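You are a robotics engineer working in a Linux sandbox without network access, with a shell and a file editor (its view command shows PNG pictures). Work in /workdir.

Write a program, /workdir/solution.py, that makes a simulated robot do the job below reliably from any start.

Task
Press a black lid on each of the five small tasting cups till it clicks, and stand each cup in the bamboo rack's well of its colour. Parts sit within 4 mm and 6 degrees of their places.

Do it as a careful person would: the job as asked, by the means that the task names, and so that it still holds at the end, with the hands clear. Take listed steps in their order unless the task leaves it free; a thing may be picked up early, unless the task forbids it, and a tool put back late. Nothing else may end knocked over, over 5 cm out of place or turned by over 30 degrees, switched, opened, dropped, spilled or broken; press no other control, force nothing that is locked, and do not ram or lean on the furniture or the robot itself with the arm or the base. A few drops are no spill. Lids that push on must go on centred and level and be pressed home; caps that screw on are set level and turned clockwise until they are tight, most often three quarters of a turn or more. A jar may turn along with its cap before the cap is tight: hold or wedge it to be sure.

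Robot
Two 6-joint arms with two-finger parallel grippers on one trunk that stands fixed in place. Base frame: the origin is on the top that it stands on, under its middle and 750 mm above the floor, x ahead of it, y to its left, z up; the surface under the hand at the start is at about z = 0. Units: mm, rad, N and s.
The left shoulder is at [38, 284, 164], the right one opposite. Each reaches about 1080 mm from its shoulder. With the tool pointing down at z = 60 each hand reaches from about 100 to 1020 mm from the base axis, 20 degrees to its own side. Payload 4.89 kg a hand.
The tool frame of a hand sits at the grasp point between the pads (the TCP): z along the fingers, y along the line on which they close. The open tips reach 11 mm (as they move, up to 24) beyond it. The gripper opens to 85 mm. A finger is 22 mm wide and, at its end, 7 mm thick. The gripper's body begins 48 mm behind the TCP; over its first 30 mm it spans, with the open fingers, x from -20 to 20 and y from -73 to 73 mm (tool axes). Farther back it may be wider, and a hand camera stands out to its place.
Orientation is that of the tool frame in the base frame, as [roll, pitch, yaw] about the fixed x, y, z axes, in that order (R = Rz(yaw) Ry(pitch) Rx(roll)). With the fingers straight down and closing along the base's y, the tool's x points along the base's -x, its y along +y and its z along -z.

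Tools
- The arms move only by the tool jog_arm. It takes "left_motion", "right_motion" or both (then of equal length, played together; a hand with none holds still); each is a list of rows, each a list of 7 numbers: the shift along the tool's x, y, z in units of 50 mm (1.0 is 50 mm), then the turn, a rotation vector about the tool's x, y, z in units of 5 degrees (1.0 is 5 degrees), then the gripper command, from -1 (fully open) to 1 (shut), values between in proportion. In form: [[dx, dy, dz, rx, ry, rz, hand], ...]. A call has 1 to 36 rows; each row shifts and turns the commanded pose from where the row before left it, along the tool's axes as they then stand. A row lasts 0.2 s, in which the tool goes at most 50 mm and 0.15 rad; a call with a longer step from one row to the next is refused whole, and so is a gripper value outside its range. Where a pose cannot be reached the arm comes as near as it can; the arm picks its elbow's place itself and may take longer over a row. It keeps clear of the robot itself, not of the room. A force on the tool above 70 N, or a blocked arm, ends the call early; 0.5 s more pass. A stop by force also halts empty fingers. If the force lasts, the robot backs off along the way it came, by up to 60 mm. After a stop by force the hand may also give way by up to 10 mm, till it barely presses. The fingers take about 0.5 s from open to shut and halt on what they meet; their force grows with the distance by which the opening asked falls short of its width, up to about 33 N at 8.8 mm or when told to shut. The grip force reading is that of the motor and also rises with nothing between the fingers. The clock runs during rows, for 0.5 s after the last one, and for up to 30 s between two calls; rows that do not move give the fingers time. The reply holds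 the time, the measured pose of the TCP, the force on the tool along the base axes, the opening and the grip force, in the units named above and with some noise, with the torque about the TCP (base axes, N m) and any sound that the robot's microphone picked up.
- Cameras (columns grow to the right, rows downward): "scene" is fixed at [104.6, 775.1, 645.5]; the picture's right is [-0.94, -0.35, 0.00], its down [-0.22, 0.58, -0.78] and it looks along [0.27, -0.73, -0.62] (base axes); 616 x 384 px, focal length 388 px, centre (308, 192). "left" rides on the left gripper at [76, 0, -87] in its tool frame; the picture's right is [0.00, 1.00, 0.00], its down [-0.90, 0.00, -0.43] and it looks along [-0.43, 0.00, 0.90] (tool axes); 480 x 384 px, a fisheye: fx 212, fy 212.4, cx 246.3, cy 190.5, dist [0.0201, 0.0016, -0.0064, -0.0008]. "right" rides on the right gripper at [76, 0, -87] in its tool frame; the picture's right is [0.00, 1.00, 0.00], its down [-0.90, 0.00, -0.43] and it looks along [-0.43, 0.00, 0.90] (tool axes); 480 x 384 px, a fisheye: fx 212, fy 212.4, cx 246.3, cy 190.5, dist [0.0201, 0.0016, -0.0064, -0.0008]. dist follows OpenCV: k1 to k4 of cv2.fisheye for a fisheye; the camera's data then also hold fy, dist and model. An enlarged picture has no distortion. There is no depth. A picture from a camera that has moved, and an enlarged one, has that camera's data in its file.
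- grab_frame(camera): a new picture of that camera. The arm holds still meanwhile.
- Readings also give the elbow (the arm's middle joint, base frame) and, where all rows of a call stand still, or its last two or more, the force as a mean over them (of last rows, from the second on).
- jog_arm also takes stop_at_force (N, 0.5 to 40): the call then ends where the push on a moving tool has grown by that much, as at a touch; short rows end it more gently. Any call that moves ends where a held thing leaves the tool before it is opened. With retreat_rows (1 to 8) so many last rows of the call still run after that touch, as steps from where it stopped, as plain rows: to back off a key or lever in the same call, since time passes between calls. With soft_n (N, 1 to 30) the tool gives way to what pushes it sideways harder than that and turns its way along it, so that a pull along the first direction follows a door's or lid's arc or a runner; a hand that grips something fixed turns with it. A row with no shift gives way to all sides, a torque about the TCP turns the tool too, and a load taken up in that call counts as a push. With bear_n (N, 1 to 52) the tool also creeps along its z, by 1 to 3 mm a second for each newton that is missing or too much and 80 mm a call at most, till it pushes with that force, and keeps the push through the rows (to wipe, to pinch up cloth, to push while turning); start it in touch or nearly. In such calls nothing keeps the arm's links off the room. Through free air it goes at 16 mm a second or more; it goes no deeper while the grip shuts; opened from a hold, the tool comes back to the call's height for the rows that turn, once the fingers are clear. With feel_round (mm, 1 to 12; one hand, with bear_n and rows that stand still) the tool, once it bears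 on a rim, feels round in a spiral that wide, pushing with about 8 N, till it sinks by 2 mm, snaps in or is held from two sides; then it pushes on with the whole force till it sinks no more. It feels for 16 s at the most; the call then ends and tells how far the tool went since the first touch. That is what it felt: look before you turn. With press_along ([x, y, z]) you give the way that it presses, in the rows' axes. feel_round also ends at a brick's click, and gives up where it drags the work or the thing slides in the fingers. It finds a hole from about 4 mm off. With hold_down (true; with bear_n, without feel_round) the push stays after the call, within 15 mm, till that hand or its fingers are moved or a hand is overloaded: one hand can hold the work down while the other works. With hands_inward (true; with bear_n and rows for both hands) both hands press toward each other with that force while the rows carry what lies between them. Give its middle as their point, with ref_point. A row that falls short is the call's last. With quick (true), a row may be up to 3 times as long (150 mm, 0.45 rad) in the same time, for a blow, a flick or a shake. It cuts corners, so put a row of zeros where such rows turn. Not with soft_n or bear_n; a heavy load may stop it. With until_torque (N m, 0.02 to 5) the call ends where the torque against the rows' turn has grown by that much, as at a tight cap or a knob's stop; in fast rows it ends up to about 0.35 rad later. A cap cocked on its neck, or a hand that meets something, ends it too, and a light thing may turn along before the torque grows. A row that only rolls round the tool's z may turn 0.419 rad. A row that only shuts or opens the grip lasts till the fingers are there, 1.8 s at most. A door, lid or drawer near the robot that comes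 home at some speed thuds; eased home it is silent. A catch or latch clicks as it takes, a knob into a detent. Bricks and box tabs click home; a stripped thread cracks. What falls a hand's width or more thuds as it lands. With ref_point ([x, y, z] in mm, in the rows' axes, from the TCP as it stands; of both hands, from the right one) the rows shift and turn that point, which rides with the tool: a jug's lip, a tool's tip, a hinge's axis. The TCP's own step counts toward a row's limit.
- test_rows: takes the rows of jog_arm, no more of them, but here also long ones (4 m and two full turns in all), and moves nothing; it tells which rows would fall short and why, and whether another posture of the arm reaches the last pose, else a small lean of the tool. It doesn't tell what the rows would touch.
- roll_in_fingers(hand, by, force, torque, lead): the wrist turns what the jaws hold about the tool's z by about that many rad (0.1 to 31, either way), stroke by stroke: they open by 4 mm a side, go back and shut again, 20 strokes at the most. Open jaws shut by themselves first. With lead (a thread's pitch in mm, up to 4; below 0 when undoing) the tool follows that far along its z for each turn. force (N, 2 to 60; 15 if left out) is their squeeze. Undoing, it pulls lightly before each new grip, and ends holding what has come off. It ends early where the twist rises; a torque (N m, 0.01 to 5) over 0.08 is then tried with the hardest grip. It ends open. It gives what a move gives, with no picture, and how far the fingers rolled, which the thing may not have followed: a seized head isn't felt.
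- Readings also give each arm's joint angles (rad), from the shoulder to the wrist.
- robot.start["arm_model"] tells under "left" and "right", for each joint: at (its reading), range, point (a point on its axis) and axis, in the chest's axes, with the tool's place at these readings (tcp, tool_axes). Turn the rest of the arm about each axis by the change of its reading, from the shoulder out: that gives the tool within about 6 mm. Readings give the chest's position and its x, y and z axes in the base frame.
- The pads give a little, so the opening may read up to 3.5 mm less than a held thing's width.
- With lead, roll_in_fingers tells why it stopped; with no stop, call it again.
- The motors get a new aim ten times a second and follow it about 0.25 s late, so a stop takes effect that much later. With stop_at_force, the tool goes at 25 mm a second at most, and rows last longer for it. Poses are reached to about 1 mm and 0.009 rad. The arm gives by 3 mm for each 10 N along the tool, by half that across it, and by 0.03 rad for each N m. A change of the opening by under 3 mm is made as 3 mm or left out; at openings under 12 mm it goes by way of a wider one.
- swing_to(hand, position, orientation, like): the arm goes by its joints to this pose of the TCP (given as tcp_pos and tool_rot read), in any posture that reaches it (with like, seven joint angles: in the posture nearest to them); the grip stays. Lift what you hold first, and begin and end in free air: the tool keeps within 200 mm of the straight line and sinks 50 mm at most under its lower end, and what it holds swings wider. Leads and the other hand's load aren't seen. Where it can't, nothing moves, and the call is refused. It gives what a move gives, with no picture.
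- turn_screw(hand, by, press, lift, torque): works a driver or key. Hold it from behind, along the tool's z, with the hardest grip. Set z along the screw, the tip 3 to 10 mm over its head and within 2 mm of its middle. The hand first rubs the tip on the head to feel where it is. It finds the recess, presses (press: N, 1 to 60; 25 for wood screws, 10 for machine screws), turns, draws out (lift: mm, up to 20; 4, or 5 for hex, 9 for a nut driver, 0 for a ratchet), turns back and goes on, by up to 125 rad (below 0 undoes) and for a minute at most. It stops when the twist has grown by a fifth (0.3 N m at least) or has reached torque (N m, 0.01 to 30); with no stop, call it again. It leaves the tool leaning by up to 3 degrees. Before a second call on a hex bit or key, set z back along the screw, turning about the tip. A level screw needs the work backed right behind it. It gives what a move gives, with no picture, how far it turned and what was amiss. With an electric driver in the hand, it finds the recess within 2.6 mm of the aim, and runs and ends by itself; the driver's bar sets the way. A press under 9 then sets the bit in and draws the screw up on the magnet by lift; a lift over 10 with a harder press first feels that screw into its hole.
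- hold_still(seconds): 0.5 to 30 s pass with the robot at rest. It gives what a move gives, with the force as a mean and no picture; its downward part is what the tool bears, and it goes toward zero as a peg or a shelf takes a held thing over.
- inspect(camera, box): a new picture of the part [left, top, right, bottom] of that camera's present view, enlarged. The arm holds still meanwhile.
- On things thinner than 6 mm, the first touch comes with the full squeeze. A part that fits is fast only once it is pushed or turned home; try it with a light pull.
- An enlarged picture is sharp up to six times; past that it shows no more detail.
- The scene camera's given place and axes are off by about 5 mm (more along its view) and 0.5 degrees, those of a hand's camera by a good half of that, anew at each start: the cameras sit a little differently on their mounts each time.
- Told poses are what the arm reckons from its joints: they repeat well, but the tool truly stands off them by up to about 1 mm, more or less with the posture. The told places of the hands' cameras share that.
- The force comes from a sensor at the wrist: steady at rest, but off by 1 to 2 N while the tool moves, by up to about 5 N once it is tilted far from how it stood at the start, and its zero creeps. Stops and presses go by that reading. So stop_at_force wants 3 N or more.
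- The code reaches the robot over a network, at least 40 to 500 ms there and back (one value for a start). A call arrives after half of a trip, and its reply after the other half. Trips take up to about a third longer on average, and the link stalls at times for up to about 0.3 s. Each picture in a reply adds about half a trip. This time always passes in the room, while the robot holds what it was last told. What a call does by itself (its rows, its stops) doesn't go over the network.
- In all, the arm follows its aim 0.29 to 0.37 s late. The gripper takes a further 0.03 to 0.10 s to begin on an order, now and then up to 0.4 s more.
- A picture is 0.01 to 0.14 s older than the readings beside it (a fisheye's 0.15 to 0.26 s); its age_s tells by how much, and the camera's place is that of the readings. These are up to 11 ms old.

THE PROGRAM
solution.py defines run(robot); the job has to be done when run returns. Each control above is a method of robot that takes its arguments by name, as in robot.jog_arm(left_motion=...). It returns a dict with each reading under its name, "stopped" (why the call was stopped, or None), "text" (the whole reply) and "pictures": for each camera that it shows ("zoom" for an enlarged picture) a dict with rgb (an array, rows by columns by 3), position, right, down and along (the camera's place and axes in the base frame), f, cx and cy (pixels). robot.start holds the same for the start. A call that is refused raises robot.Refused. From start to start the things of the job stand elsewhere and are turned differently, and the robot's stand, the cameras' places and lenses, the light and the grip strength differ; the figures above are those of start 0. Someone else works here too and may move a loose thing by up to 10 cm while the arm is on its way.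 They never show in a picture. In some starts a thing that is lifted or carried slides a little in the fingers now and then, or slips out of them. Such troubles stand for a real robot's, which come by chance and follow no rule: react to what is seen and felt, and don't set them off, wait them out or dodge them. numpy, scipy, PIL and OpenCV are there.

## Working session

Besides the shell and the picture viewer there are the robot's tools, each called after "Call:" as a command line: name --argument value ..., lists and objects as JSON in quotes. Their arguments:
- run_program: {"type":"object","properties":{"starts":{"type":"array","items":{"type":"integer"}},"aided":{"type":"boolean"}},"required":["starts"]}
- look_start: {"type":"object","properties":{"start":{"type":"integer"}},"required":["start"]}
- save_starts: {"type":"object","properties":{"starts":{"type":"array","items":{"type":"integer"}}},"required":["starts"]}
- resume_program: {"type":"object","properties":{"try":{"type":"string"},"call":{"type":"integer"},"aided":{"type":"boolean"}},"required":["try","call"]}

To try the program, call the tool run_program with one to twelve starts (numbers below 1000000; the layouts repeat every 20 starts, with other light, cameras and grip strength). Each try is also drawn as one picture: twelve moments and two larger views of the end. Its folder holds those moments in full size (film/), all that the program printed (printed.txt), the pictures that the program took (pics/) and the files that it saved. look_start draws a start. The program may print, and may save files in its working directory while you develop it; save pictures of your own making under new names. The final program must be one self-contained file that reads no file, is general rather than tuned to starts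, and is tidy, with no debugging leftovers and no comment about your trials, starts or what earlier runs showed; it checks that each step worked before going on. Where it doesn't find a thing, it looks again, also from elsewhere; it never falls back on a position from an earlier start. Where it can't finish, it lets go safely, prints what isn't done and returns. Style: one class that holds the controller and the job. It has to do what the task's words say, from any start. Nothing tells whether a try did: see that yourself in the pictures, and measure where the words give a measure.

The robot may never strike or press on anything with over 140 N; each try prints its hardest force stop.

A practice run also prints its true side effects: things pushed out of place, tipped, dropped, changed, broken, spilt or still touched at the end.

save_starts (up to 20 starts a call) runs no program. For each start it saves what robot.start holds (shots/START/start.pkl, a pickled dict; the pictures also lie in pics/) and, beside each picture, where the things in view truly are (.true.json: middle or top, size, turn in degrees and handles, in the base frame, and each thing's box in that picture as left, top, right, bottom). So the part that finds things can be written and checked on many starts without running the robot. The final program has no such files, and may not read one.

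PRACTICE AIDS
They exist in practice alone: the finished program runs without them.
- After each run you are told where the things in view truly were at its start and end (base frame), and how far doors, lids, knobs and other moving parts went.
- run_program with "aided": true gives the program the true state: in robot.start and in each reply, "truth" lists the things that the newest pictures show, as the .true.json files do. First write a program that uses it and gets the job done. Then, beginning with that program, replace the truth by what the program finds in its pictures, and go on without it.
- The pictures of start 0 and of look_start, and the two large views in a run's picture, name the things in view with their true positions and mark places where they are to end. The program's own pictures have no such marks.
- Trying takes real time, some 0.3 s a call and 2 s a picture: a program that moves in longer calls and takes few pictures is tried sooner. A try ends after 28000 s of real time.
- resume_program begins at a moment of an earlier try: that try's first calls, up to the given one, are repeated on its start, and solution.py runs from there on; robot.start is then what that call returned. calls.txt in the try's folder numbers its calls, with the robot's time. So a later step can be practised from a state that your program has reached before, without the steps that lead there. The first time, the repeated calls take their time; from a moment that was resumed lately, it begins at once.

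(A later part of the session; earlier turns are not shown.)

```bash
cd /workdir && ls && wc -l src/*.py dev/tail.py && head -c 3000 runs/011_start1/log.txt
```

```text
__pycache__
dev
pics
runs
shots
solution.py
src
start0
  139 src/a_head.py
  141 src/b_vision.py
   62 src/c_find.py
  242 src/d_things.py
  196 src/e_motion.py
  268 src/f_job.py
   58 dev/tail.py
 1106 total
   9.1 survey
  56.1 mount (array([453.2, -25.2,   2.1]), array([-1.5,  0.1,  5.8, -0. ,  0.7, -1.1]), np.float32(0.4054008))
  56.1 !! survey the views of the rack do not agree pic 15 []
  56.1 recover
  58.6      mv r grip [439.0, -25.9, 169.0] F [-0.3, -0.1, -0.4] op 85.2 ask 85.0 0.2  
  64.5 survey
 111.2 mount (array([453.4, -25.1,   2.3]), array([-0.6, -0.5,  6.1, -0.1,  0.4, -1.3]), np.float32(0.42782405))
 111.2 !! survey the views of the rack do not agree pic 31 []
 111.2 recover
 113.8      mv r grip [439.4, -25.1, 170.6] F [-0.4, -0.1, -0.1] op 85.2 ask 85.0 0.0  
 119.6 survey
 166.6 mount (array([454.7, -23.2,   1.5]), array([-5.3, -1.5,  3.6, -0.4,  1.2, -0.6]), np.float32(0.2944442))
 166.6 !! survey the views of the rack do not agree pic 47 []
 166.6 recover
 169.1      mv r grip [438.2, -25.9, 169.4] F [-0.3, -0.2, -0.1] op 85.2 ask 85.0 0.0  
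 175.0 survey
 221.5 mount (array([453.2, -24.7,   0.9]), array([2.8, 1.8, 5.8, 0.1, 0.1, 0.2]), np.float32(0.35896042))
 221.5 !! survey the views of the rack do not agree pic 63 []
 221.5 recover
 224.1      mv r grip [439.2, -26.1, 169.9] F [-0.9, 0.0, 0.5] op 85.2 ask 85.0 0.0  
 229.9 survey
 277.0 mount (array([454.8, -25.7,   0.6]), array([ 0.3,  0.8,  6.2, -0. ,  0.2,  0.6]), np.float32(0.3692632))
 277.0 !! survey the views of the rack do not agree pic 79 []
 277.0 recover
 279.6      mv r grip [439.3, -26.5, 169.6] F [-0.7, -0.1, -0.1] op 85.2 ask 85.0 0.0  
 285.5 survey
 332.4 mount (array([453.2, -25.2,   2. ]), array([-2. , -0.3,  5.7, -0.1,  0.8, -1. ]), np.float32(0.41053244))
 332.4 !! survey the views of the rack do not agree pic 95 []
 332.4 recover
 334.9      mv r grip [438.8, -25.8, 170.6] F [-0.1, -0.3, 0.4] op 85.2 ask 85.0 0.0  
 340.8 survey
 387.1 mount (array([453.3, -25.1,   2. ]), array([-2.2, -0.3,  5.7, -0.1,  0.8, -1.1]), np.float32(0.40111086))
 387.1 !! survey the views of the rack do not agree pic 111 []
 387.1 recover
 389.7      mv r grip [438.7, -25.8, 170.9] F [-0.5, -0.3, 0.6] op 85.2 ask 85.0 0.1  
 395.6 survey
 442.3 mount (array([455.1, -25.6,   0.6]), array([-0.4,  0.6,  5.8, -0.1,  0.4,  0.5]), np.float32(0.39628243))
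 442.3 !! survey the views of the rack do not agree pic 127 []
 442.3 recover
 444.9      mv r grip [438.9, -25.5, 170.1] F [-0.7, -1.0, 0.5] op 85.2 ask 85.0 0.1  
 450.8 survey
 497.5 mount (array([454.8, -25.9,   0.5]), array([0.9, 0.8, 6. , 0. , 0.2, 0.6]), np.float32(0.3981097))
 497.5 !! survey the views of the rack do not agree pic 143 []
 497.5 recover
 500.1      mv r grip [439.4, -25.6, 169.7] F [-0.6, -0.2, 0.2] op 85.2 ask 85.0 0.0  
 506.0 survey
 552.5 mount (array([454.7, -26.2,   2.2]), array([-3.5, -0.6,  5.6,  0.1,  0.9, -1.4]), np.float32(0.37286416))
 552.5 !! survey the views of the rack do not agree pic 159 []
 552.5 recover
 555.1      mv r grip [438.9, -26.5, 169.9] F [-0.2, -0.1, 0.4] op 85.2 ask 85.0 0.0  
 562.6 survey
 609.6 mount (array([453.3, -25.2,   2.2]), array([-1.2, -0.1,  5.9, -0. ,  0.6, -1.2
```

```bash
cd /workdir && cat src/a_head.py src/b_vision.py
```

```text
"""Lid five tasting cups and stand each in the rack's well of its colour.

Lengths are in mm, angles in degrees and forces in N, in the robot's base frame.
"""
from itertools import product
from types import SimpleNamespace as Record

import cv2
import numpy as np
from scipy.optimize import least_squares
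from scipy.spatial.transform import Rotation

UP = np.array([0.0, 0.0, 1.0])
SIDES = {"left": 1, "right": -1}

# Board and rack: half sizes and the heights of their tops. The rack's x points away from its labels.
BOARD_HALF, BOARD_TOP = np.array([165.0, 390.0]), 12.0
RACK_HALF, RACK_TOP = np.array([43.0, 195.0]), 38.0
WELL_X, WELL_YS, WELL_RADIUS, WELL_FLOOR = 9.1, np.arange(2, -3, -1) * 76.0, 21.4, 18.0
LABEL_NEAR, LABEL_FAR, LABEL_HALF = -38.9, -20.3, 29.8

# Cups and lids are bodies of revolution, given as (height, radius) rings.
CUP_HEIGHT, LID_HEIGHT, LID_SEAT = 64.0, 15.0, 58.0
CUP_WIDTH, LID_WIDTH = 52.0, 58.0
LYING_SLOPE = np.radians(7.5)
CUP_SLEEVE = ((9.0, 19.4), (61.5, 24.6))
CUP_RIM = ((61.6, 25.3), (62.7, 26.1), (63.8, 25.3))
CUP_MOUTH = ((63.0, 23.4),)
LID = ((0.0, 28.1), (5.8, 27.9), (15.0, 22.3))

# The area that is searched for things, and the grid on which it is mapped.
AREA_LOW, AREA_HIGH, AREA_CELL = np.array([48.0, -500.0]), np.array([628.0, 500.0]), 4.0
GOOD_FIT = 0.5

# The arms: where they wait, the yaws that their wrists allow, and how far the wrist is behind the TCP.
REST = np.array([520.0, 400.0, 380.0])
YAW_RANGE = {"left": (-150.0, 100.0), "right": (-100.0, 150.0)}
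WRIST = 242.0
STANDING_TILTS = (-35.0, 66.0)
TOUCH, HARDEST_PRESS = 3.0, 58.0


class Setback(Exception):
    """A step did not go as planned; the scene has to be looked at anew."""


def unit(vector):
    return vector / np.maximum(np.linalg.norm(vector, axis=-1, keepdims=True), 1e-9)


def facing(yaw=0.0, tilt=0.0):
    """Tool rotation with the fingers down; a positive tilt swings them toward the camera's side."""
    return Rotation.from_euler("ZY", [yaw, 180.0 + tilt], degrees=True)


def yaw_and_tilt(turn):
    _, across, ahead = turn.as_matrix().T
    yaw = np.degrees(np.arctan2(-across[0], across[1]))
    return yaw, np.degrees(np.arctan2(-spun(ahead, -yaw)[0], -ahead[2]))


def spun(points, angle):
    """Points turned about the vertical."""
    return Rotation.from_euler("z", angle, degrees=True).apply(points)


def frame_of(axis):
    """Rows x, y, z of a frame whose z is the axis (or of one frame for each axis)."""
    side = unit(np.cross(axis, [0.31, 0.83, 0.46]))
    return np.stack([side, np.cross(axis, side), axis], axis=-2)


def rings(profile, count=48):
    """Points on the rings of a profile, about the z axis."""
    angles = np.arange(count) * 2 * np.pi / count
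    return np.array([[r * np.cos(a), r * np.sin(a), h] for h, r in profile for a in angles])


def project(view, points):
    local = (points - view.position) @ view.axes
    return view.centre + view.focal * local[..., :2] / np.maximum(local[..., 2:], 1.0)


def sample(image, pixels):
    """Values of an image at sub-pixel places given as rows by columns by (u, v)."""
    return cv2.remap(image, pixels.astype(np.float32), None, cv2.INTER_LINEAR, borderMode=cv2.BORDER_CONSTANT)


def chroma(logs):
    """Red-green and yellow-blue parts of log colours; they do not depend on brightness."""
    return logs @ np.array([[0.707, 0.408], [-0.707, 0.408], [0.0, -0.816]], np.float32)


def fingertip(opening):
    """How far the fingertips reach beyond the TCP."""
    return np.interp(opening, [0, 25, 45, 58, 70, 85], [24.3, 24.2, 22.4, 19.9, 16.6, 11.1])


def gripper_boxes(opening):
    """Boxes round the fingers, their links, the body, its base, the camera and the wrist, in tool axes."""
    half, tip = opening / 2, fingertip(opening)
    return np.array([((-11, half, tip - 38), (11, half + 8, tip)),
                     ((-11, -half - 8, tip - 38), (11, -half, tip)),
                     ((-18, half - 6, -48), (18, half + 32, tip - 37)),
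                     ((-18, -half - 32, -48), (18, 6 - half, tip - 37)),
                     ((-20, -73, -78), (20, 73, -48)),
                     ((-40, -62, -150), (40, 62, -78)),
                     ((40, -25, -120), (100, 25, -70)),
                     ((-60, -60, -290), (60, 60, -150))], float)


def gripper_points(opening):
    return np.array([point for low, high in gripper_boxes(opening) for point in product(
        *(np.linspace(a, b, min(int((b - a) / 11) + 2, 5)) for a, b in zip(low, high)))])


class TastingFlight:
    """Finds the cups, the lids and the rack with the hands' cameras, and does the job with both arms."""

    def __init__(self, robot):
        self.robot = robot
        self.reading = robot.start
        self.asked = {hand: 85.0 for hand in SIDES}
        self.mounts = {hand: np.zeros(6) for hand in SIDES}
        self.cast, self.lenses, self.bases = {}, {}, {}
        for hand in SIDES:
            picture, (position, turn) = robot.start["pictures"][hand], self.pose(hand)
            self.lenses[hand] = Record(
                position=turn.inv().apply(picture["position"] - position), focal=picture["f"],
                axes=turn.inv().apply([picture[key] for key in ("right", "down", "along")]).T,
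                centre=np.array([picture["cx"], picture["cy"]]), size=np.array(picture["rgb"].shape[1::-1]))
            foot = np.array(robot.start["arm_model"][hand]["point"][0]) @ np.array(robot.start["chest axes"])
            self.bases[hand] = (foot + robot.start["chest position"])[:2]
        self.board = self.rack = self.labels = None
        self.cups, self.lids = {}, []
        self.clicked, self.racked = set(), set()
        self.held = None
        self.surveys = 0
        self.chance = np.random.default_rng(0)
    # ------------------------------------------------------------------ pictures

    def picture(self, hand, box):
        reply = self.robot.inspect(camera=hand, box=[int(edge) for edge in box])
        return self.make_view(hand, reply["pictures"]["zoom"], self.pose(hand), self.reading[hand + "_opening"])

    def zoom(self, hand, point, radius):
        """An enlarged picture of what lies within a radius of a point."""
        position, turn = self.pose(hand)
        lens = self.lenses[hand]
        ray = (turn.inv().apply(point - position) - lens.position) @ lens.axes
        middle = lens.centre + lens.focal * np.arctan2(np.linalg.norm(ray[:2]), ray[2]) * unit(ray[:2])
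        half = np.clip(lens.focal * np.arctan2(radius, np.linalg.norm(ray)), 40.0, 110.0)
        middle = np.clip(middle, half, lens.size - half)
        return self.picture(hand, [*(middle - half), *(middle + half)])

    def make_view(self, hand, picture, pose, opening):
        """A picture with its camera, and the mask of the pixels that the gripper leaves free."""
        rgb = cv2.GaussianBlur(picture["rgb"].astype(np.float32), (0, 0), 0.7)
        view = Record(hand=hand, tool=pose[1], told_position=np.array(picture["position"]),
                      told_axes=np.column_stack([picture[key] for key in ("right", "down", "along")]),
                      focal=picture["f"], centre=np.array([picture["cx"], picture["cy"]]) - 0.5,
                      logs=np.log(rgb + 8.0), free=np.ones(rgb.shape[:2], np.float32))
        self.mount(view, self.mounts[hand])
        for low, high in gripper_boxes(opening)[:5]:
            corners = np.array(list(product(*zip(low - 2, high + 2))))
            self.hide(view, pose[0] + pose[1].apply(corners))
        return view

    @staticmethod
    def mount(view, error):
        """Corrects the camera's told place by the error of its mount (shift and turn in tool axes)."""
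        turn = Rotation.from_rotvec(view.tool.apply(error[3:]), degrees=True)
        view.position = view.told_position + view.tool.apply(error[:3])
        view.axes = turn.as_matrix() @ view.told_axes

    @staticmethod
    def hide(view, points):
        hull = cv2.convexHull(np.clip(project(view, points), -9999, 9999).astype(np.int32))
        cv2.fillConvexPoly(view.free, hull, 0.0)

    # ------------------------------------------------------------------ fitting models to edges

    @staticmethod
    def find_edges(view, pixels, normals, dark, reach, slack):
        """Offsets along the normals to the contour in the picture, and the strength of each edge.

        The contour is first shifted as a whole by up to reach pixels; each point then moves by up
        to slack. Where dark is set, only edges with the darker side inward count."""
        span = int(1.5 * reach + slack) + 3
        places = pixels[:, None] + np.arange(-span, span + 1)[:, None] * normals[:, None]
        across = normals[:, None, ::-1] * [1.0, -1.0]
        logs = sum(sample(view.logs, places + shift * across) for shift in (-1.5, 0.0, 1.5)) / 3
        free = sample(view.free, places) > 0.99
        step = np.roll(logs, -1, axis=1) - np.roll(logs, 1, axis=1)
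        size = np.where(dark[:, None], np.maximum(step.mean(axis=2), 0.0), np.linalg.norm(step, axis=2) / 1.5)
        size *= free & np.roll(free, 2, axis=1) & np.roll(free, -2, axis=1)
        strength = size / (size + 0.12)
        rows = np.arange(len(pixels))
        shifts = np.array(list(product(np.arange(-int(reach), int(reach) + 1), repeat=2)))
        columns = np.rint(shifts @ normals.T).astype(int) + span
        middle = columns[np.argmax(cv2.blur(strength, (2 * int(slack / 2) + 1, 1))[rows, columns].sum(axis=1))]
        near = np.abs(np.arange(2 * span + 1) - middle[:, None]) / slack
        peak = np.argmax(size * np.maximum(1.0 - 0.5 * near ** 2, 0.0) * (near <= 1.0), axis=1).clip(1, 2 * span - 1)
        before, at, after = (size[rows, peak + k] for k in (-1, 0, 1))
        fraction = np.clip(0.5 * (after - before) / np.maximum(2 * at - before - after, 1e-6), -0.5, 0.5)
        return peak + fraction - span, strength[rows, peak] * (at >= np.maximum(before, after))

    def fit(self, views, contour, image, guess, spread, reach):
        """Parameters that lay a model's contour on the edges in the views, and how well it lies (0 to 1).

        contour(view, parameters) gives the two ends of short pieces in the model's frame, and which of
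        them bound something dark; image(view, parameters, points) gives their pixels and pixels per mm."""
        guess = values = np.array(guess, float)
        quality = 0.0
        for whole, slack in ((reach, 2.0), (0.0, 1.5), (0.0, 1.0)):
            marks = []
            for view in views:
                starts, ends, dark = contour(view, values)
                pixels, scale = image(view, values, starts)
                normals = unit(image(view, values, ends)[0] - pixels)[:, ::-1] * [1.0, -1.0]
                seen = sample(view.free, pixels[None])[0] > 0.99
                if seen.sum() >= 12:
                    offsets, strength = self.find_edges(view, pixels[seen], normals[seen], dark[seen],
                                                        whole * scale, max(slack * scale, 1.6))
                    marks.append((view, starts[seen], pixels[seen] + offsets[:, None] * normals[seen],
                                  normals[seen], strength, max(0.35 * scale, 0.6)))
            if not marks:
                return guess, 0.0
            weights = np.concatenate([mark[4] for mark in marks])

            def misses(trial):
                return np.concatenate([((image(view, trial, points)[0] - found) * normals).sum(axis=1) / noise
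                                       for view, points, found, normals, _, noise in marks])

            def residuals(trial):
                miss = misses(trial)
                return np.concatenate([np.sign(miss) * np.sqrt(weights * np.log1p(miss ** 2)), (trial - guess) / spread])

            values = least_squares(residuals, values, x_scale=spread, max_nfev=25).x
            quality = np.mean(np.minimum(weights / 0.4, 1.0) * (np.abs(misses(values)) < 1.5))
        return values, quality

    @staticmethod
    def pixels_and_scale(view, points):
        return project(view, points), view.focal / np.linalg.norm(points.mean(axis=0) - view.position)

    @staticmethod
    def rectangle(low, high, height, pitch):
        corners = np.array([[*low, height], [high[0], low[1], height], [*high, height], [low[0], high[1], height]])
        starts, ends = [], []
        for first, second in zip(corners, np.roll(corners, -1, axis=0)):
            along = np.arange(pitch / 2, np.linalg.norm(second - first) - pitch / 3, pitch)
            starts.append(first + along[:, None] * unit(second - first))
            ends.append(starts[-1] + unit(second - first))
        return np.vstack(starts), np.vstack(ends), np.zeros(sum(map(len, starts)), bool)

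    def rack_contour(self):
        labels = [self.rectangle((LABEL_NEAR, y - LABEL_HALF), (LABEL_FAR, y + LABEL_HALF), RACK_TOP, 3.0)
                  for y in WELL_YS]
        return tuple(map(np.concatenate, zip(*labels)))

    @staticmethod
    def laid(pose, points):
        """Points of the board or the rack in the base frame; pose is x, y and yaw."""
        return spun(points, pose[2]) + [pose[0], pose[1], 0.0]

    def fit_flat(self, views, contour, guess, reach):
        def image(view, pose, points):
            return self.pixels_and_scale(view, self.laid(pose, points))
        return self.fit(views, lambda *_: contour, image, guess, np.array([10.0, 10.0, 3.0]), reach)

    def fit_mount(self, hand, views):
        """Finds the error of a camera's mount, along with the rack's pose, from views of the rack."""
        def image(view, values, points):
            self.mount(view, values[3:])
            return self.pixels_and_scale(view, self.laid(values, points))
        contour = self.rack_contour()
        spread = np.array([10.0, 10.0, 3.0, 3.0, 3.0, 3.0, 0.4, 0.4, 0.4])
        values, quality = self.fit(views, lambda *_: contour, image, [*self.rack, *np.zeros(6)], spread, 9.0)
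        return values[:3], values[3:], quality
```

```bash
cd /workdir && cat src/c_find.py src/d_things.py
```

```text
    # ------------------------------------------------------------------ finding the board and the rack

    @staticmethod
    def mosaic(views, layer, height):
        """What the views show at each cell of the area on a level plane; NaN where a view does not see it."""
        x, y = np.meshgrid(*(np.arange(low, high, AREA_CELL) for low, high in zip(AREA_LOW, AREA_HIGH)), indexing="ij")
        cells = np.dstack([x, y, np.full_like(x, height)])
        maps = []
        for view in views:
            pixels = project(view, cells)
            values = sample(layer(view), pixels)
            values[sample(view.free, pixels) < 0.99] = np.nan
            maps.append(values)
        return np.ma.masked_invalid(maps)

    @staticmethod
    def find_rectangle(chart, half):
        """Pose of the rectangle of this size that stands out most from its border in a chart of the area."""
        span = int((np.hypot(*half) + 30) / AREA_CELL)
        x, y = np.mgrid[-span:span + 1, -span:span + 1] * AREA_CELL
        best = (-np.inf, None)
        for yaw in range(-30, 31, 1):
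            local = spun(np.column_stack([x.ravel(), y.ravel(), 0 * x.ravel()]), -yaw)[:, :2]
            outside = (np.abs(local) - half).max(axis=1).reshape(x.shape)
            kernel = (-np.sign(outside) * (np.abs(outside) < 24)).astype(np.float32)
            score = cv2.filter2D(chart.astype(np.float32), -1, kernel, borderType=cv2.BORDER_REPLICATE)
            cell = np.unravel_index(np.argmax(score), score.shape)
            if score[cell] > best[0]:
                best = (score[cell], np.array([*(AREA_LOW + AREA_CELL * np.array(cell)), yaw]))
        return best[1]

    def find_board(self, views):
        red = self.mosaic(views, lambda view: view.logs[..., 0] - np.median(view.logs[..., 0]), BOARD_TOP)
        guess = self.find_rectangle(np.ma.median(red, axis=0).filled(0.0), BOARD_HALF)
        return self.fit_flat(views, self.rectangle(-BOARD_HALF, BOARD_HALF, BOARD_TOP, 10.0), guess, 8.0)

    def balance(self, views):
        """Takes each camera's colour cast from the board."""
        spots = self.laid(self.board, np.array(list(product(range(-150, 151, 15), range(-370, 371, 15), [BOARD_TOP]))))
        for hand in SIDES:
            shown = [sample(view.logs, project(view, spots)[None])[sample(view.free, project(view, spots)[None]) > 0.99]
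                     for view in views if view.hand == hand]
            self.cast[hand] = np.median(chroma(np.vstack(shown)), axis=0)

    def tint(self, view):
        return chroma(view.logs) - self.cast[view.hand]

    def find_rack(self, views):
        vivid = self.mosaic(views, lambda view: np.minimum(np.linalg.norm(self.tint(view), axis=2), 0.4), RACK_TOP)
        guess = self.find_rectangle(np.ma.median(vivid, axis=0).filled(0.0), RACK_HALF)
        return self.fit_flat(views, self.rack_contour(), guess, 8.0)

    def read_labels(self, views):
        """The tint of each well's label."""
        tints = []
        for y in WELL_YS:
            border = self.rectangle((LABEL_NEAR + 2.5, y - LABEL_HALF + 2.5), (LABEL_FAR - 2.5, y + LABEL_HALF - 2.5),
                                    RACK_TOP, 2.0)[0]
            pixels = [project(view, self.laid(self.rack, border))[None] for view in views]
            tints.append(np.median(np.vstack([sample(self.tint(view), at)[sample(view.free, at) > 0.99]
                                              for view, at in zip(views, pixels)]), axis=0))
        return np.array(tints)
    # ------------------------------------------------------------------ cups and lids in pictures

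    @staticmethod
    def parts(thing):
        """Profiles of a thing's convex parts, the top one first, and whether each is black."""
        if thing.colour is None:
            return [(LID, True), (LID[1:2], True)]
        if thing.lidded:
            return [([(h + LID_SEAT, r) for h, r in LID], True), (CUP_SLEEVE, False)]
        return [(CUP_RIM, False), (CUP_SLEEVE, False), (CUP_MOUTH, False)]

    def surface(self, thing):
        """Points on the rings of a thing, in the base frame."""
        return thing.foot + np.vstack([rings(profile, 24) for profile, _ in self.parts(thing)]) @ frame_of(thing.axis)

    def fit_thing(self, views, thing, reach, shift, lean):
        """The thing laid on its outline in the views; shift and lean tell how sure its pose is."""
        frame = frame_of(thing.axis)
        pivot = np.array([0.0, 0.0, 4.0 if thing.colour is None else CUP_HEIGHT - 2.0])

        def placed(values, points):
            turned = Rotation.from_rotvec([*values[3:], 0.0], degrees=True).apply(points - pivot)
            return thing.foot + values[:3] + (turned + pivot) @ frame

        def contour(view, values):
            starts, ends, dark, cover = [], [], [], None
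            for profile, black in self.parts(thing):
                if profile is CUP_MOUTH and unit(view.position - thing.foot - CUP_HEIGHT * thing.axis) @ thing.axis < 0.3:
                    continue
                points = rings(profile, 72)
                pixels = project(view, placed(values, points)).astype(np.float32)
                order = cv2.convexHull(pixels, returnPoints=False).ravel()
                order = np.append(order, order[0])
                length = np.append(0.0, np.cumsum(np.linalg.norm(np.diff(pixels[order], axis=0), axis=1)))
                along = (np.arange(64) + 0.5) / 64 * length[-1]
                first, second, middle = (np.column_stack([np.interp(along + lead * length[-1], length, column)
                                                          for column in points[order].T]) for lead in (-0.007, 0.007, 0.0))
                shown = np.ones(len(along), bool)
                if profile is CUP_SLEEVE:
                    shown = np.array([cv2.pointPolygonTest(cover, tuple(at), True) < -2.0
                                      for at in project(view, placed(values, middle))])
                elif cover is None:
                    cover = pixels[order]
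                starts.append(middle[shown])
                ends.append((middle + second - first)[shown])
                dark.append(np.full(shown.sum(), black))
            return np.vstack(starts), np.vstack(ends), np.concatenate(dark)

        def image(view, values, points):
            return self.pixels_and_scale(view, placed(values, points))

        views = [view for view in views if self.shows(view, thing.foot + pivot @ frame)]
        values, quality = self.fit(views, contour, image, np.zeros(5), np.array([*shift, lean, lean]), reach)
        foot, head = placed(values, np.array([[0.0, 0.0, 0.0], [0.0, 0.0, 1.0]]))
        return Record(**{**vars(thing), "foot": foot, "axis": head - foot, "quality": quality})

    @staticmethod
    def shows(view, point):
        """Whether a point lies in the picture, and is seen steeply enough to tell its place."""
        pixel = project(view, point)
        inside = np.all(pixel > 5) and np.all(pixel < np.array(view.free.shape[::-1]) - 5)
        return inside and unit(view.position - point)[2] > 0.55

    def paint(self, view):
        """Maps of where each label's colour, and last of all black, stands out in a view."""
        tint, window = self.tint(view), np.ones((81, 81), np.uint8)
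        rack = Record(**{**vars(view), "free": np.ones_like(view.free)})
        self.hide(rack, self.laid(self.rack, np.array(list(product(*zip(-RACK_HALF, RACK_HALF), (BOARD_TOP, RACK_TOP))))))
        maps = []
        for label, y in zip(self.labels, WELL_YS):
            along, across = unit(label), unit(label)[::-1] * [1, -1]
            match = cv2.GaussianBlur((tint @ along - 2.0 * np.abs(tint @ across)).astype(np.float32), (0, 0), 1.0)
            match = np.maximum(match, 0.0)
            ground = cv2.morphologyEx(match, cv2.MORPH_OPEN, window)
            if (rack.free == 0).any():
                ground[rack.free == 0] = np.percentile(match[rack.free == 0], 70)
            marks = Record(**{**vars(view), "free": np.ones_like(view.free)})
            self.hide(marks, self.laid(self.rack, rings([(RACK_TOP, WELL_RADIUS + 4)]) + [WELL_X, y, 0]))
            self.hide(marks, self.laid(self.rack, np.array(list(product(
                (-RACK_HALF[0] - 2, LABEL_FAR + 3), (y - LABEL_HALF - 3, y + LABEL_HALF + 3), (BOARD_TOP, RACK_TOP))))))
            maps.append(np.clip((match - ground) / (0.4 * np.linalg.norm(label)), 0.0, 1.0) * marks.free)
        dark = cv2.morphologyEx(view.logs.max(axis=2), cv2.MORPH_BLACKHAT, window)
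        view.maps = [layer.astype(np.float32) for layer in (*maps, np.clip(dark, 0.0, 1.0))]

    def ground(self, places):
        """Height of what a thing would stand on at each of these places."""
        places = np.atleast_2d(places)
        heights = np.where(self.inside(self.board, BOARD_HALF, places) > 0, BOARD_TOP, 0.0)
        return np.where(self.inside(self.rack, RACK_HALF, places) > 0, RACK_TOP, heights)

    @staticmethod
    def inside(pose, half, places):
        """How far places lie inside a rectangle's edge."""
        places = np.atleast_2d(places)
        local = spun(np.column_stack([places[:, :2] - pose[:2], np.zeros(len(places))]), -pose[2])
        return (half - np.abs(local[:, :2])).min(axis=1)

    def well(self, colour):
        return self.laid(self.rack, np.array([WELL_X, WELL_YS[colour], WELL_FLOOR]))

    def peaks(self, views, layer, height, least):
        """The places on a level plane where a map shows a patch of a cup's width, strongest first."""
        chart = self.mosaic(views, lambda view: view.maps[layer], height).mean(axis=0).filled(0.0).astype(np.float32)
        chart = cv2.GaussianBlur(chart, (0, 0), 16.0 / AREA_CELL) - cv2.GaussianBlur(chart, (0, 0), 32.0 / AREA_CELL)
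        cells = np.argwhere((chart == cv2.dilate(chart, np.ones((9, 9), np.uint8))) & (chart > least))
        places = [AREA_LOW + AREA_CELL * cell for cell in sorted(cells, key=lambda cell: -chart[tuple(cell)])]
        return [place for place in places if np.all(place > AREA_LOW + 25) and np.all(place < AREA_HIGH - 25)]

    def sleeve_score(self, views, colour, feet, axis):
        """How well a cup of this colour with its foot at each of these places explains the views."""
        (low, narrow), (high, wide) = CUP_SLEEVE
        points = rings(list(zip(np.linspace(low + 3, high - 5, 5), np.linspace(narrow, wide, 5))), 16)
        normals = unit(unit(points * [1, 1, 0]) - 0.1 * UP) @ frame_of(axis)
        points, middle = points @ frame_of(axis), feet.mean(axis=0) + CUP_HEIGHT / 2 * axis
        score, area = np.zeros(len(feet)), 1e-9
        for view in views:
            if self.shows(view, middle):
                weights = np.maximum(normals @ unit(view.position - middle), 0.0)
                pixels = project(view, feet[:, None] + points)
                score += (sample(view.maps[colour], pixels) - 0.25) * sample(view.free, pixels) @ weights
                area += len(points) / np.pi
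        return score / area

    def guess_cups(self, views, colour):
        """For each place that shows a colour, the likeliest ways in which its cup stands or lies there."""
        lying = [spun([np.cos(LYING_SLOPE), 0.0, np.sin(LYING_SLOPE)], heading) for heading in range(0, 360, 15)]
        groups = []
        for peak in self.peaks(views, colour, 38.0, 0.02)[:3]:
            places = peak + np.array(list(product(np.arange(-24.0, 25.0, 3.0), repeat=2)))
            guesses = []
            for axis, height in [(UP, 32.0), (-UP, 36.0)] + [(axis, 22.7) for axis in lying]:
                feet = np.column_stack([places, self.ground(places) + height]) - CUP_HEIGHT / 2 * axis
                scores = self.sleeve_score(views, colour, feet, axis)
                guesses.append((scores.max(), feet[np.argmax(scores)], axis))
            best = max(guesses[2:], key=lambda guess: guess[0])
            reverse = max((guess for guess in guesses[2:] if guess[2] @ best[2] < 0), key=lambda guess: guess[0])
            guesses = sorted([*guesses[:2], best, reverse], key=lambda guess: -guess[0])
            if guesses[0][0] > 0.0:
                groups.append([Record(colour=colour, lidded=lidded, foot=foot, axis=axis)
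                               for _, foot, axis in guesses for lidded in (False, True)])
        return groups

    def guess_lids(self, views):
        """For each black patch, the ways in which a lid may lie there."""
        groups = []
        for peak in self.peaks(views, -1, 18.0, 0.12):
            foot = np.append(peak, self.ground(peak))
            groups.append([Record(colour=None, lidded=False, foot=foot, axis=UP),
                           Record(colour=None, lidded=False, foot=foot + LID_HEIGHT * UP, axis=-UP)])
        return groups

    def examine(self, guesses):
        """Looks at a place from two sides and returns the guess that the pictures bear out, if any."""
        place = self.middle(guesses[0])
        hand = self.take_turn(place)
        views = []
        for side in (-1, 1)[::1 if self.pose(hand)[0][1] < place[1] else -1]:
            spot = np.array([np.clip(place[0] + 50.0, 220.0, 560.0), place[1] + 65.0 * side])
            away = spot - self.bases[hand]
            self.travel(hand, [*(self.bases[hand] + unit(away) * max(np.linalg.norm(away), 270.0)), 200.0], facing())
            views.append(self.zoom(hand, place, 62.0))
        found = []
        for guess in guesses:
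            thing = self.fit_thing(views, guess, 10.0, (8.0, 8.0, 4.0), 3.0 if abs(guess.axis[2]) == 1 else 8.0)
            found.append(self.fit_thing(views, thing, 3.0, (8.0, 8.0, 8.0), 8.0))
        best = max(found, key=lambda thing: thing.quality)
        return best if best.quality > GOOD_FIT and self.has_colour(views, best) else None

    def has_colour(self, views, thing):
        """Whether a cup's sleeve is nearest in hue to its own label; a lid must not be a cup's."""
        if thing.colour is None:
            return True
        points = rings([(h, np.interp(h, *zip(*CUP_SLEEVE))) for h in range(24, 57, 4)], 36) @ frame_of(thing.axis)
        normals = unit(points - np.outer(points @ thing.axis, thing.axis))
        votes = np.zeros(len(self.labels))
        for view in views:
            shown = Record(**{**vars(view), "free": view.free.copy()})
            self.hide(shown, thing.foot + rings(self.parts(thing)[0][0]) @ frame_of(thing.axis))
            pixels = project(view, thing.foot + points)[None]
            weights = sample(shown.free, pixels)[0] * (normals @ unit(view.position - thing.foot) > 0.15)
            tints = sample(self.tint(view), pixels)[0]
            votes += weights @ ((unit(tints) @ unit(self.labels).T > 0.9) & (np.linalg.norm(tints, axis=1) > 0.15)[:, None])
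        return votes.max() > 0 and np.argmax(votes) == thing.colour

    def survey(self):
        """Looks over the whole area and finds the board, the rack, the cups and the loose lids."""
        views, shift = [], 25.0 * (self.surveys % 3 - 1) * (self.surveys > 0)
        self.surveys += 1
        self.cups, self.lids = {}, []
        for hand, side in SIDES.items():
            self.take_turn([0.0, side])
            for x, y in ((420.0, 340.0), (300.0, 190.0), (420.0, 50.0)):
                self.travel(hand, [x + abs(shift), side * y + shift, 320.0], facing())
                views += [self.picture(hand, box) for box in ([31, 0, 246, 215], [246, 0, 461, 215])]
        self.locate_rack(views)
        for view in views:
            self.paint(view)
        for colour in range(len(WELL_YS)):
            in_well = [[Record(colour=colour, lidded=True, foot=self.well(colour), axis=UP)]]
            groups = self.guess_cups(views, colour)
            for guesses in in_well + groups if colour in self.racked else groups + in_well * (colour in self.clicked):
                cup = self.examine(guesses)
                if cup:
                    self.cups[colour] = cup
                    break
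        wanted = len(WELL_YS) - sum(cup.lidded for cup in self.cups.values())
        groups = [guesses for guesses in self.guess_lids(views)
                  if all(np.linalg.norm((self.middle(cup) - guesses[0].foot)[:2]) > 28.0 for cup in self.cups.values())]
        for guesses in groups[:wanted + 12]:
            lid = self.examine(guesses) if len(self.lids) < wanted else None
            if lid and all(np.linalg.norm(self.middle(lid) - self.middle(other)) > 10.0 for other in self.lids):
                self.lids.append(lid)

    def locate_rack(self, views):
        """Finds the board and the rack; the first time, also the cameras' errors and the wells' colours."""
        self.board, quality = self.find_board(views)
        if quality < 0.15:
            raise Setback("the board is not to be seen")
        self.balance(views)
        if self.labels is not None:
            rack, quality = self.fit_flat(views, self.rack_contour(), self.rack, 4.0)
            self.rack = rack if quality > 0.3 else self.find_rack(views)[0]
            return
        self.rack, quality = self.find_rack(views)
        if quality < 0.25:
            raise Setback("the rack is not to be seen")
        close = []
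        for hand, side in reversed(SIDES.items()):
            self.take_turn([0.0, side])
            shots = []
            for x, y, z, yaw in ((30, 50, 260, 0), (30, -40, 150, 0), (-20, 0, 170, 85), (-20, 0, 170, -85)):
                self.travel(hand, self.laid(self.rack, np.array([x, side * y, z])), facing(yaw))
                shots.append(self.picture(hand, [141, 0, 351, 210]))
            self.rack, error, quality = self.fit_mount(hand, shots)
            if quality < 0.75:
                raise Setback("the views of the rack do not agree")
            self.mounts[hand] = error
            close += shots
        for view in views + close:
            self.mount(view, self.mounts[view.hand])
        self.board = self.find_board(views)[0]
        self.labels = self.read_labels(close)
```

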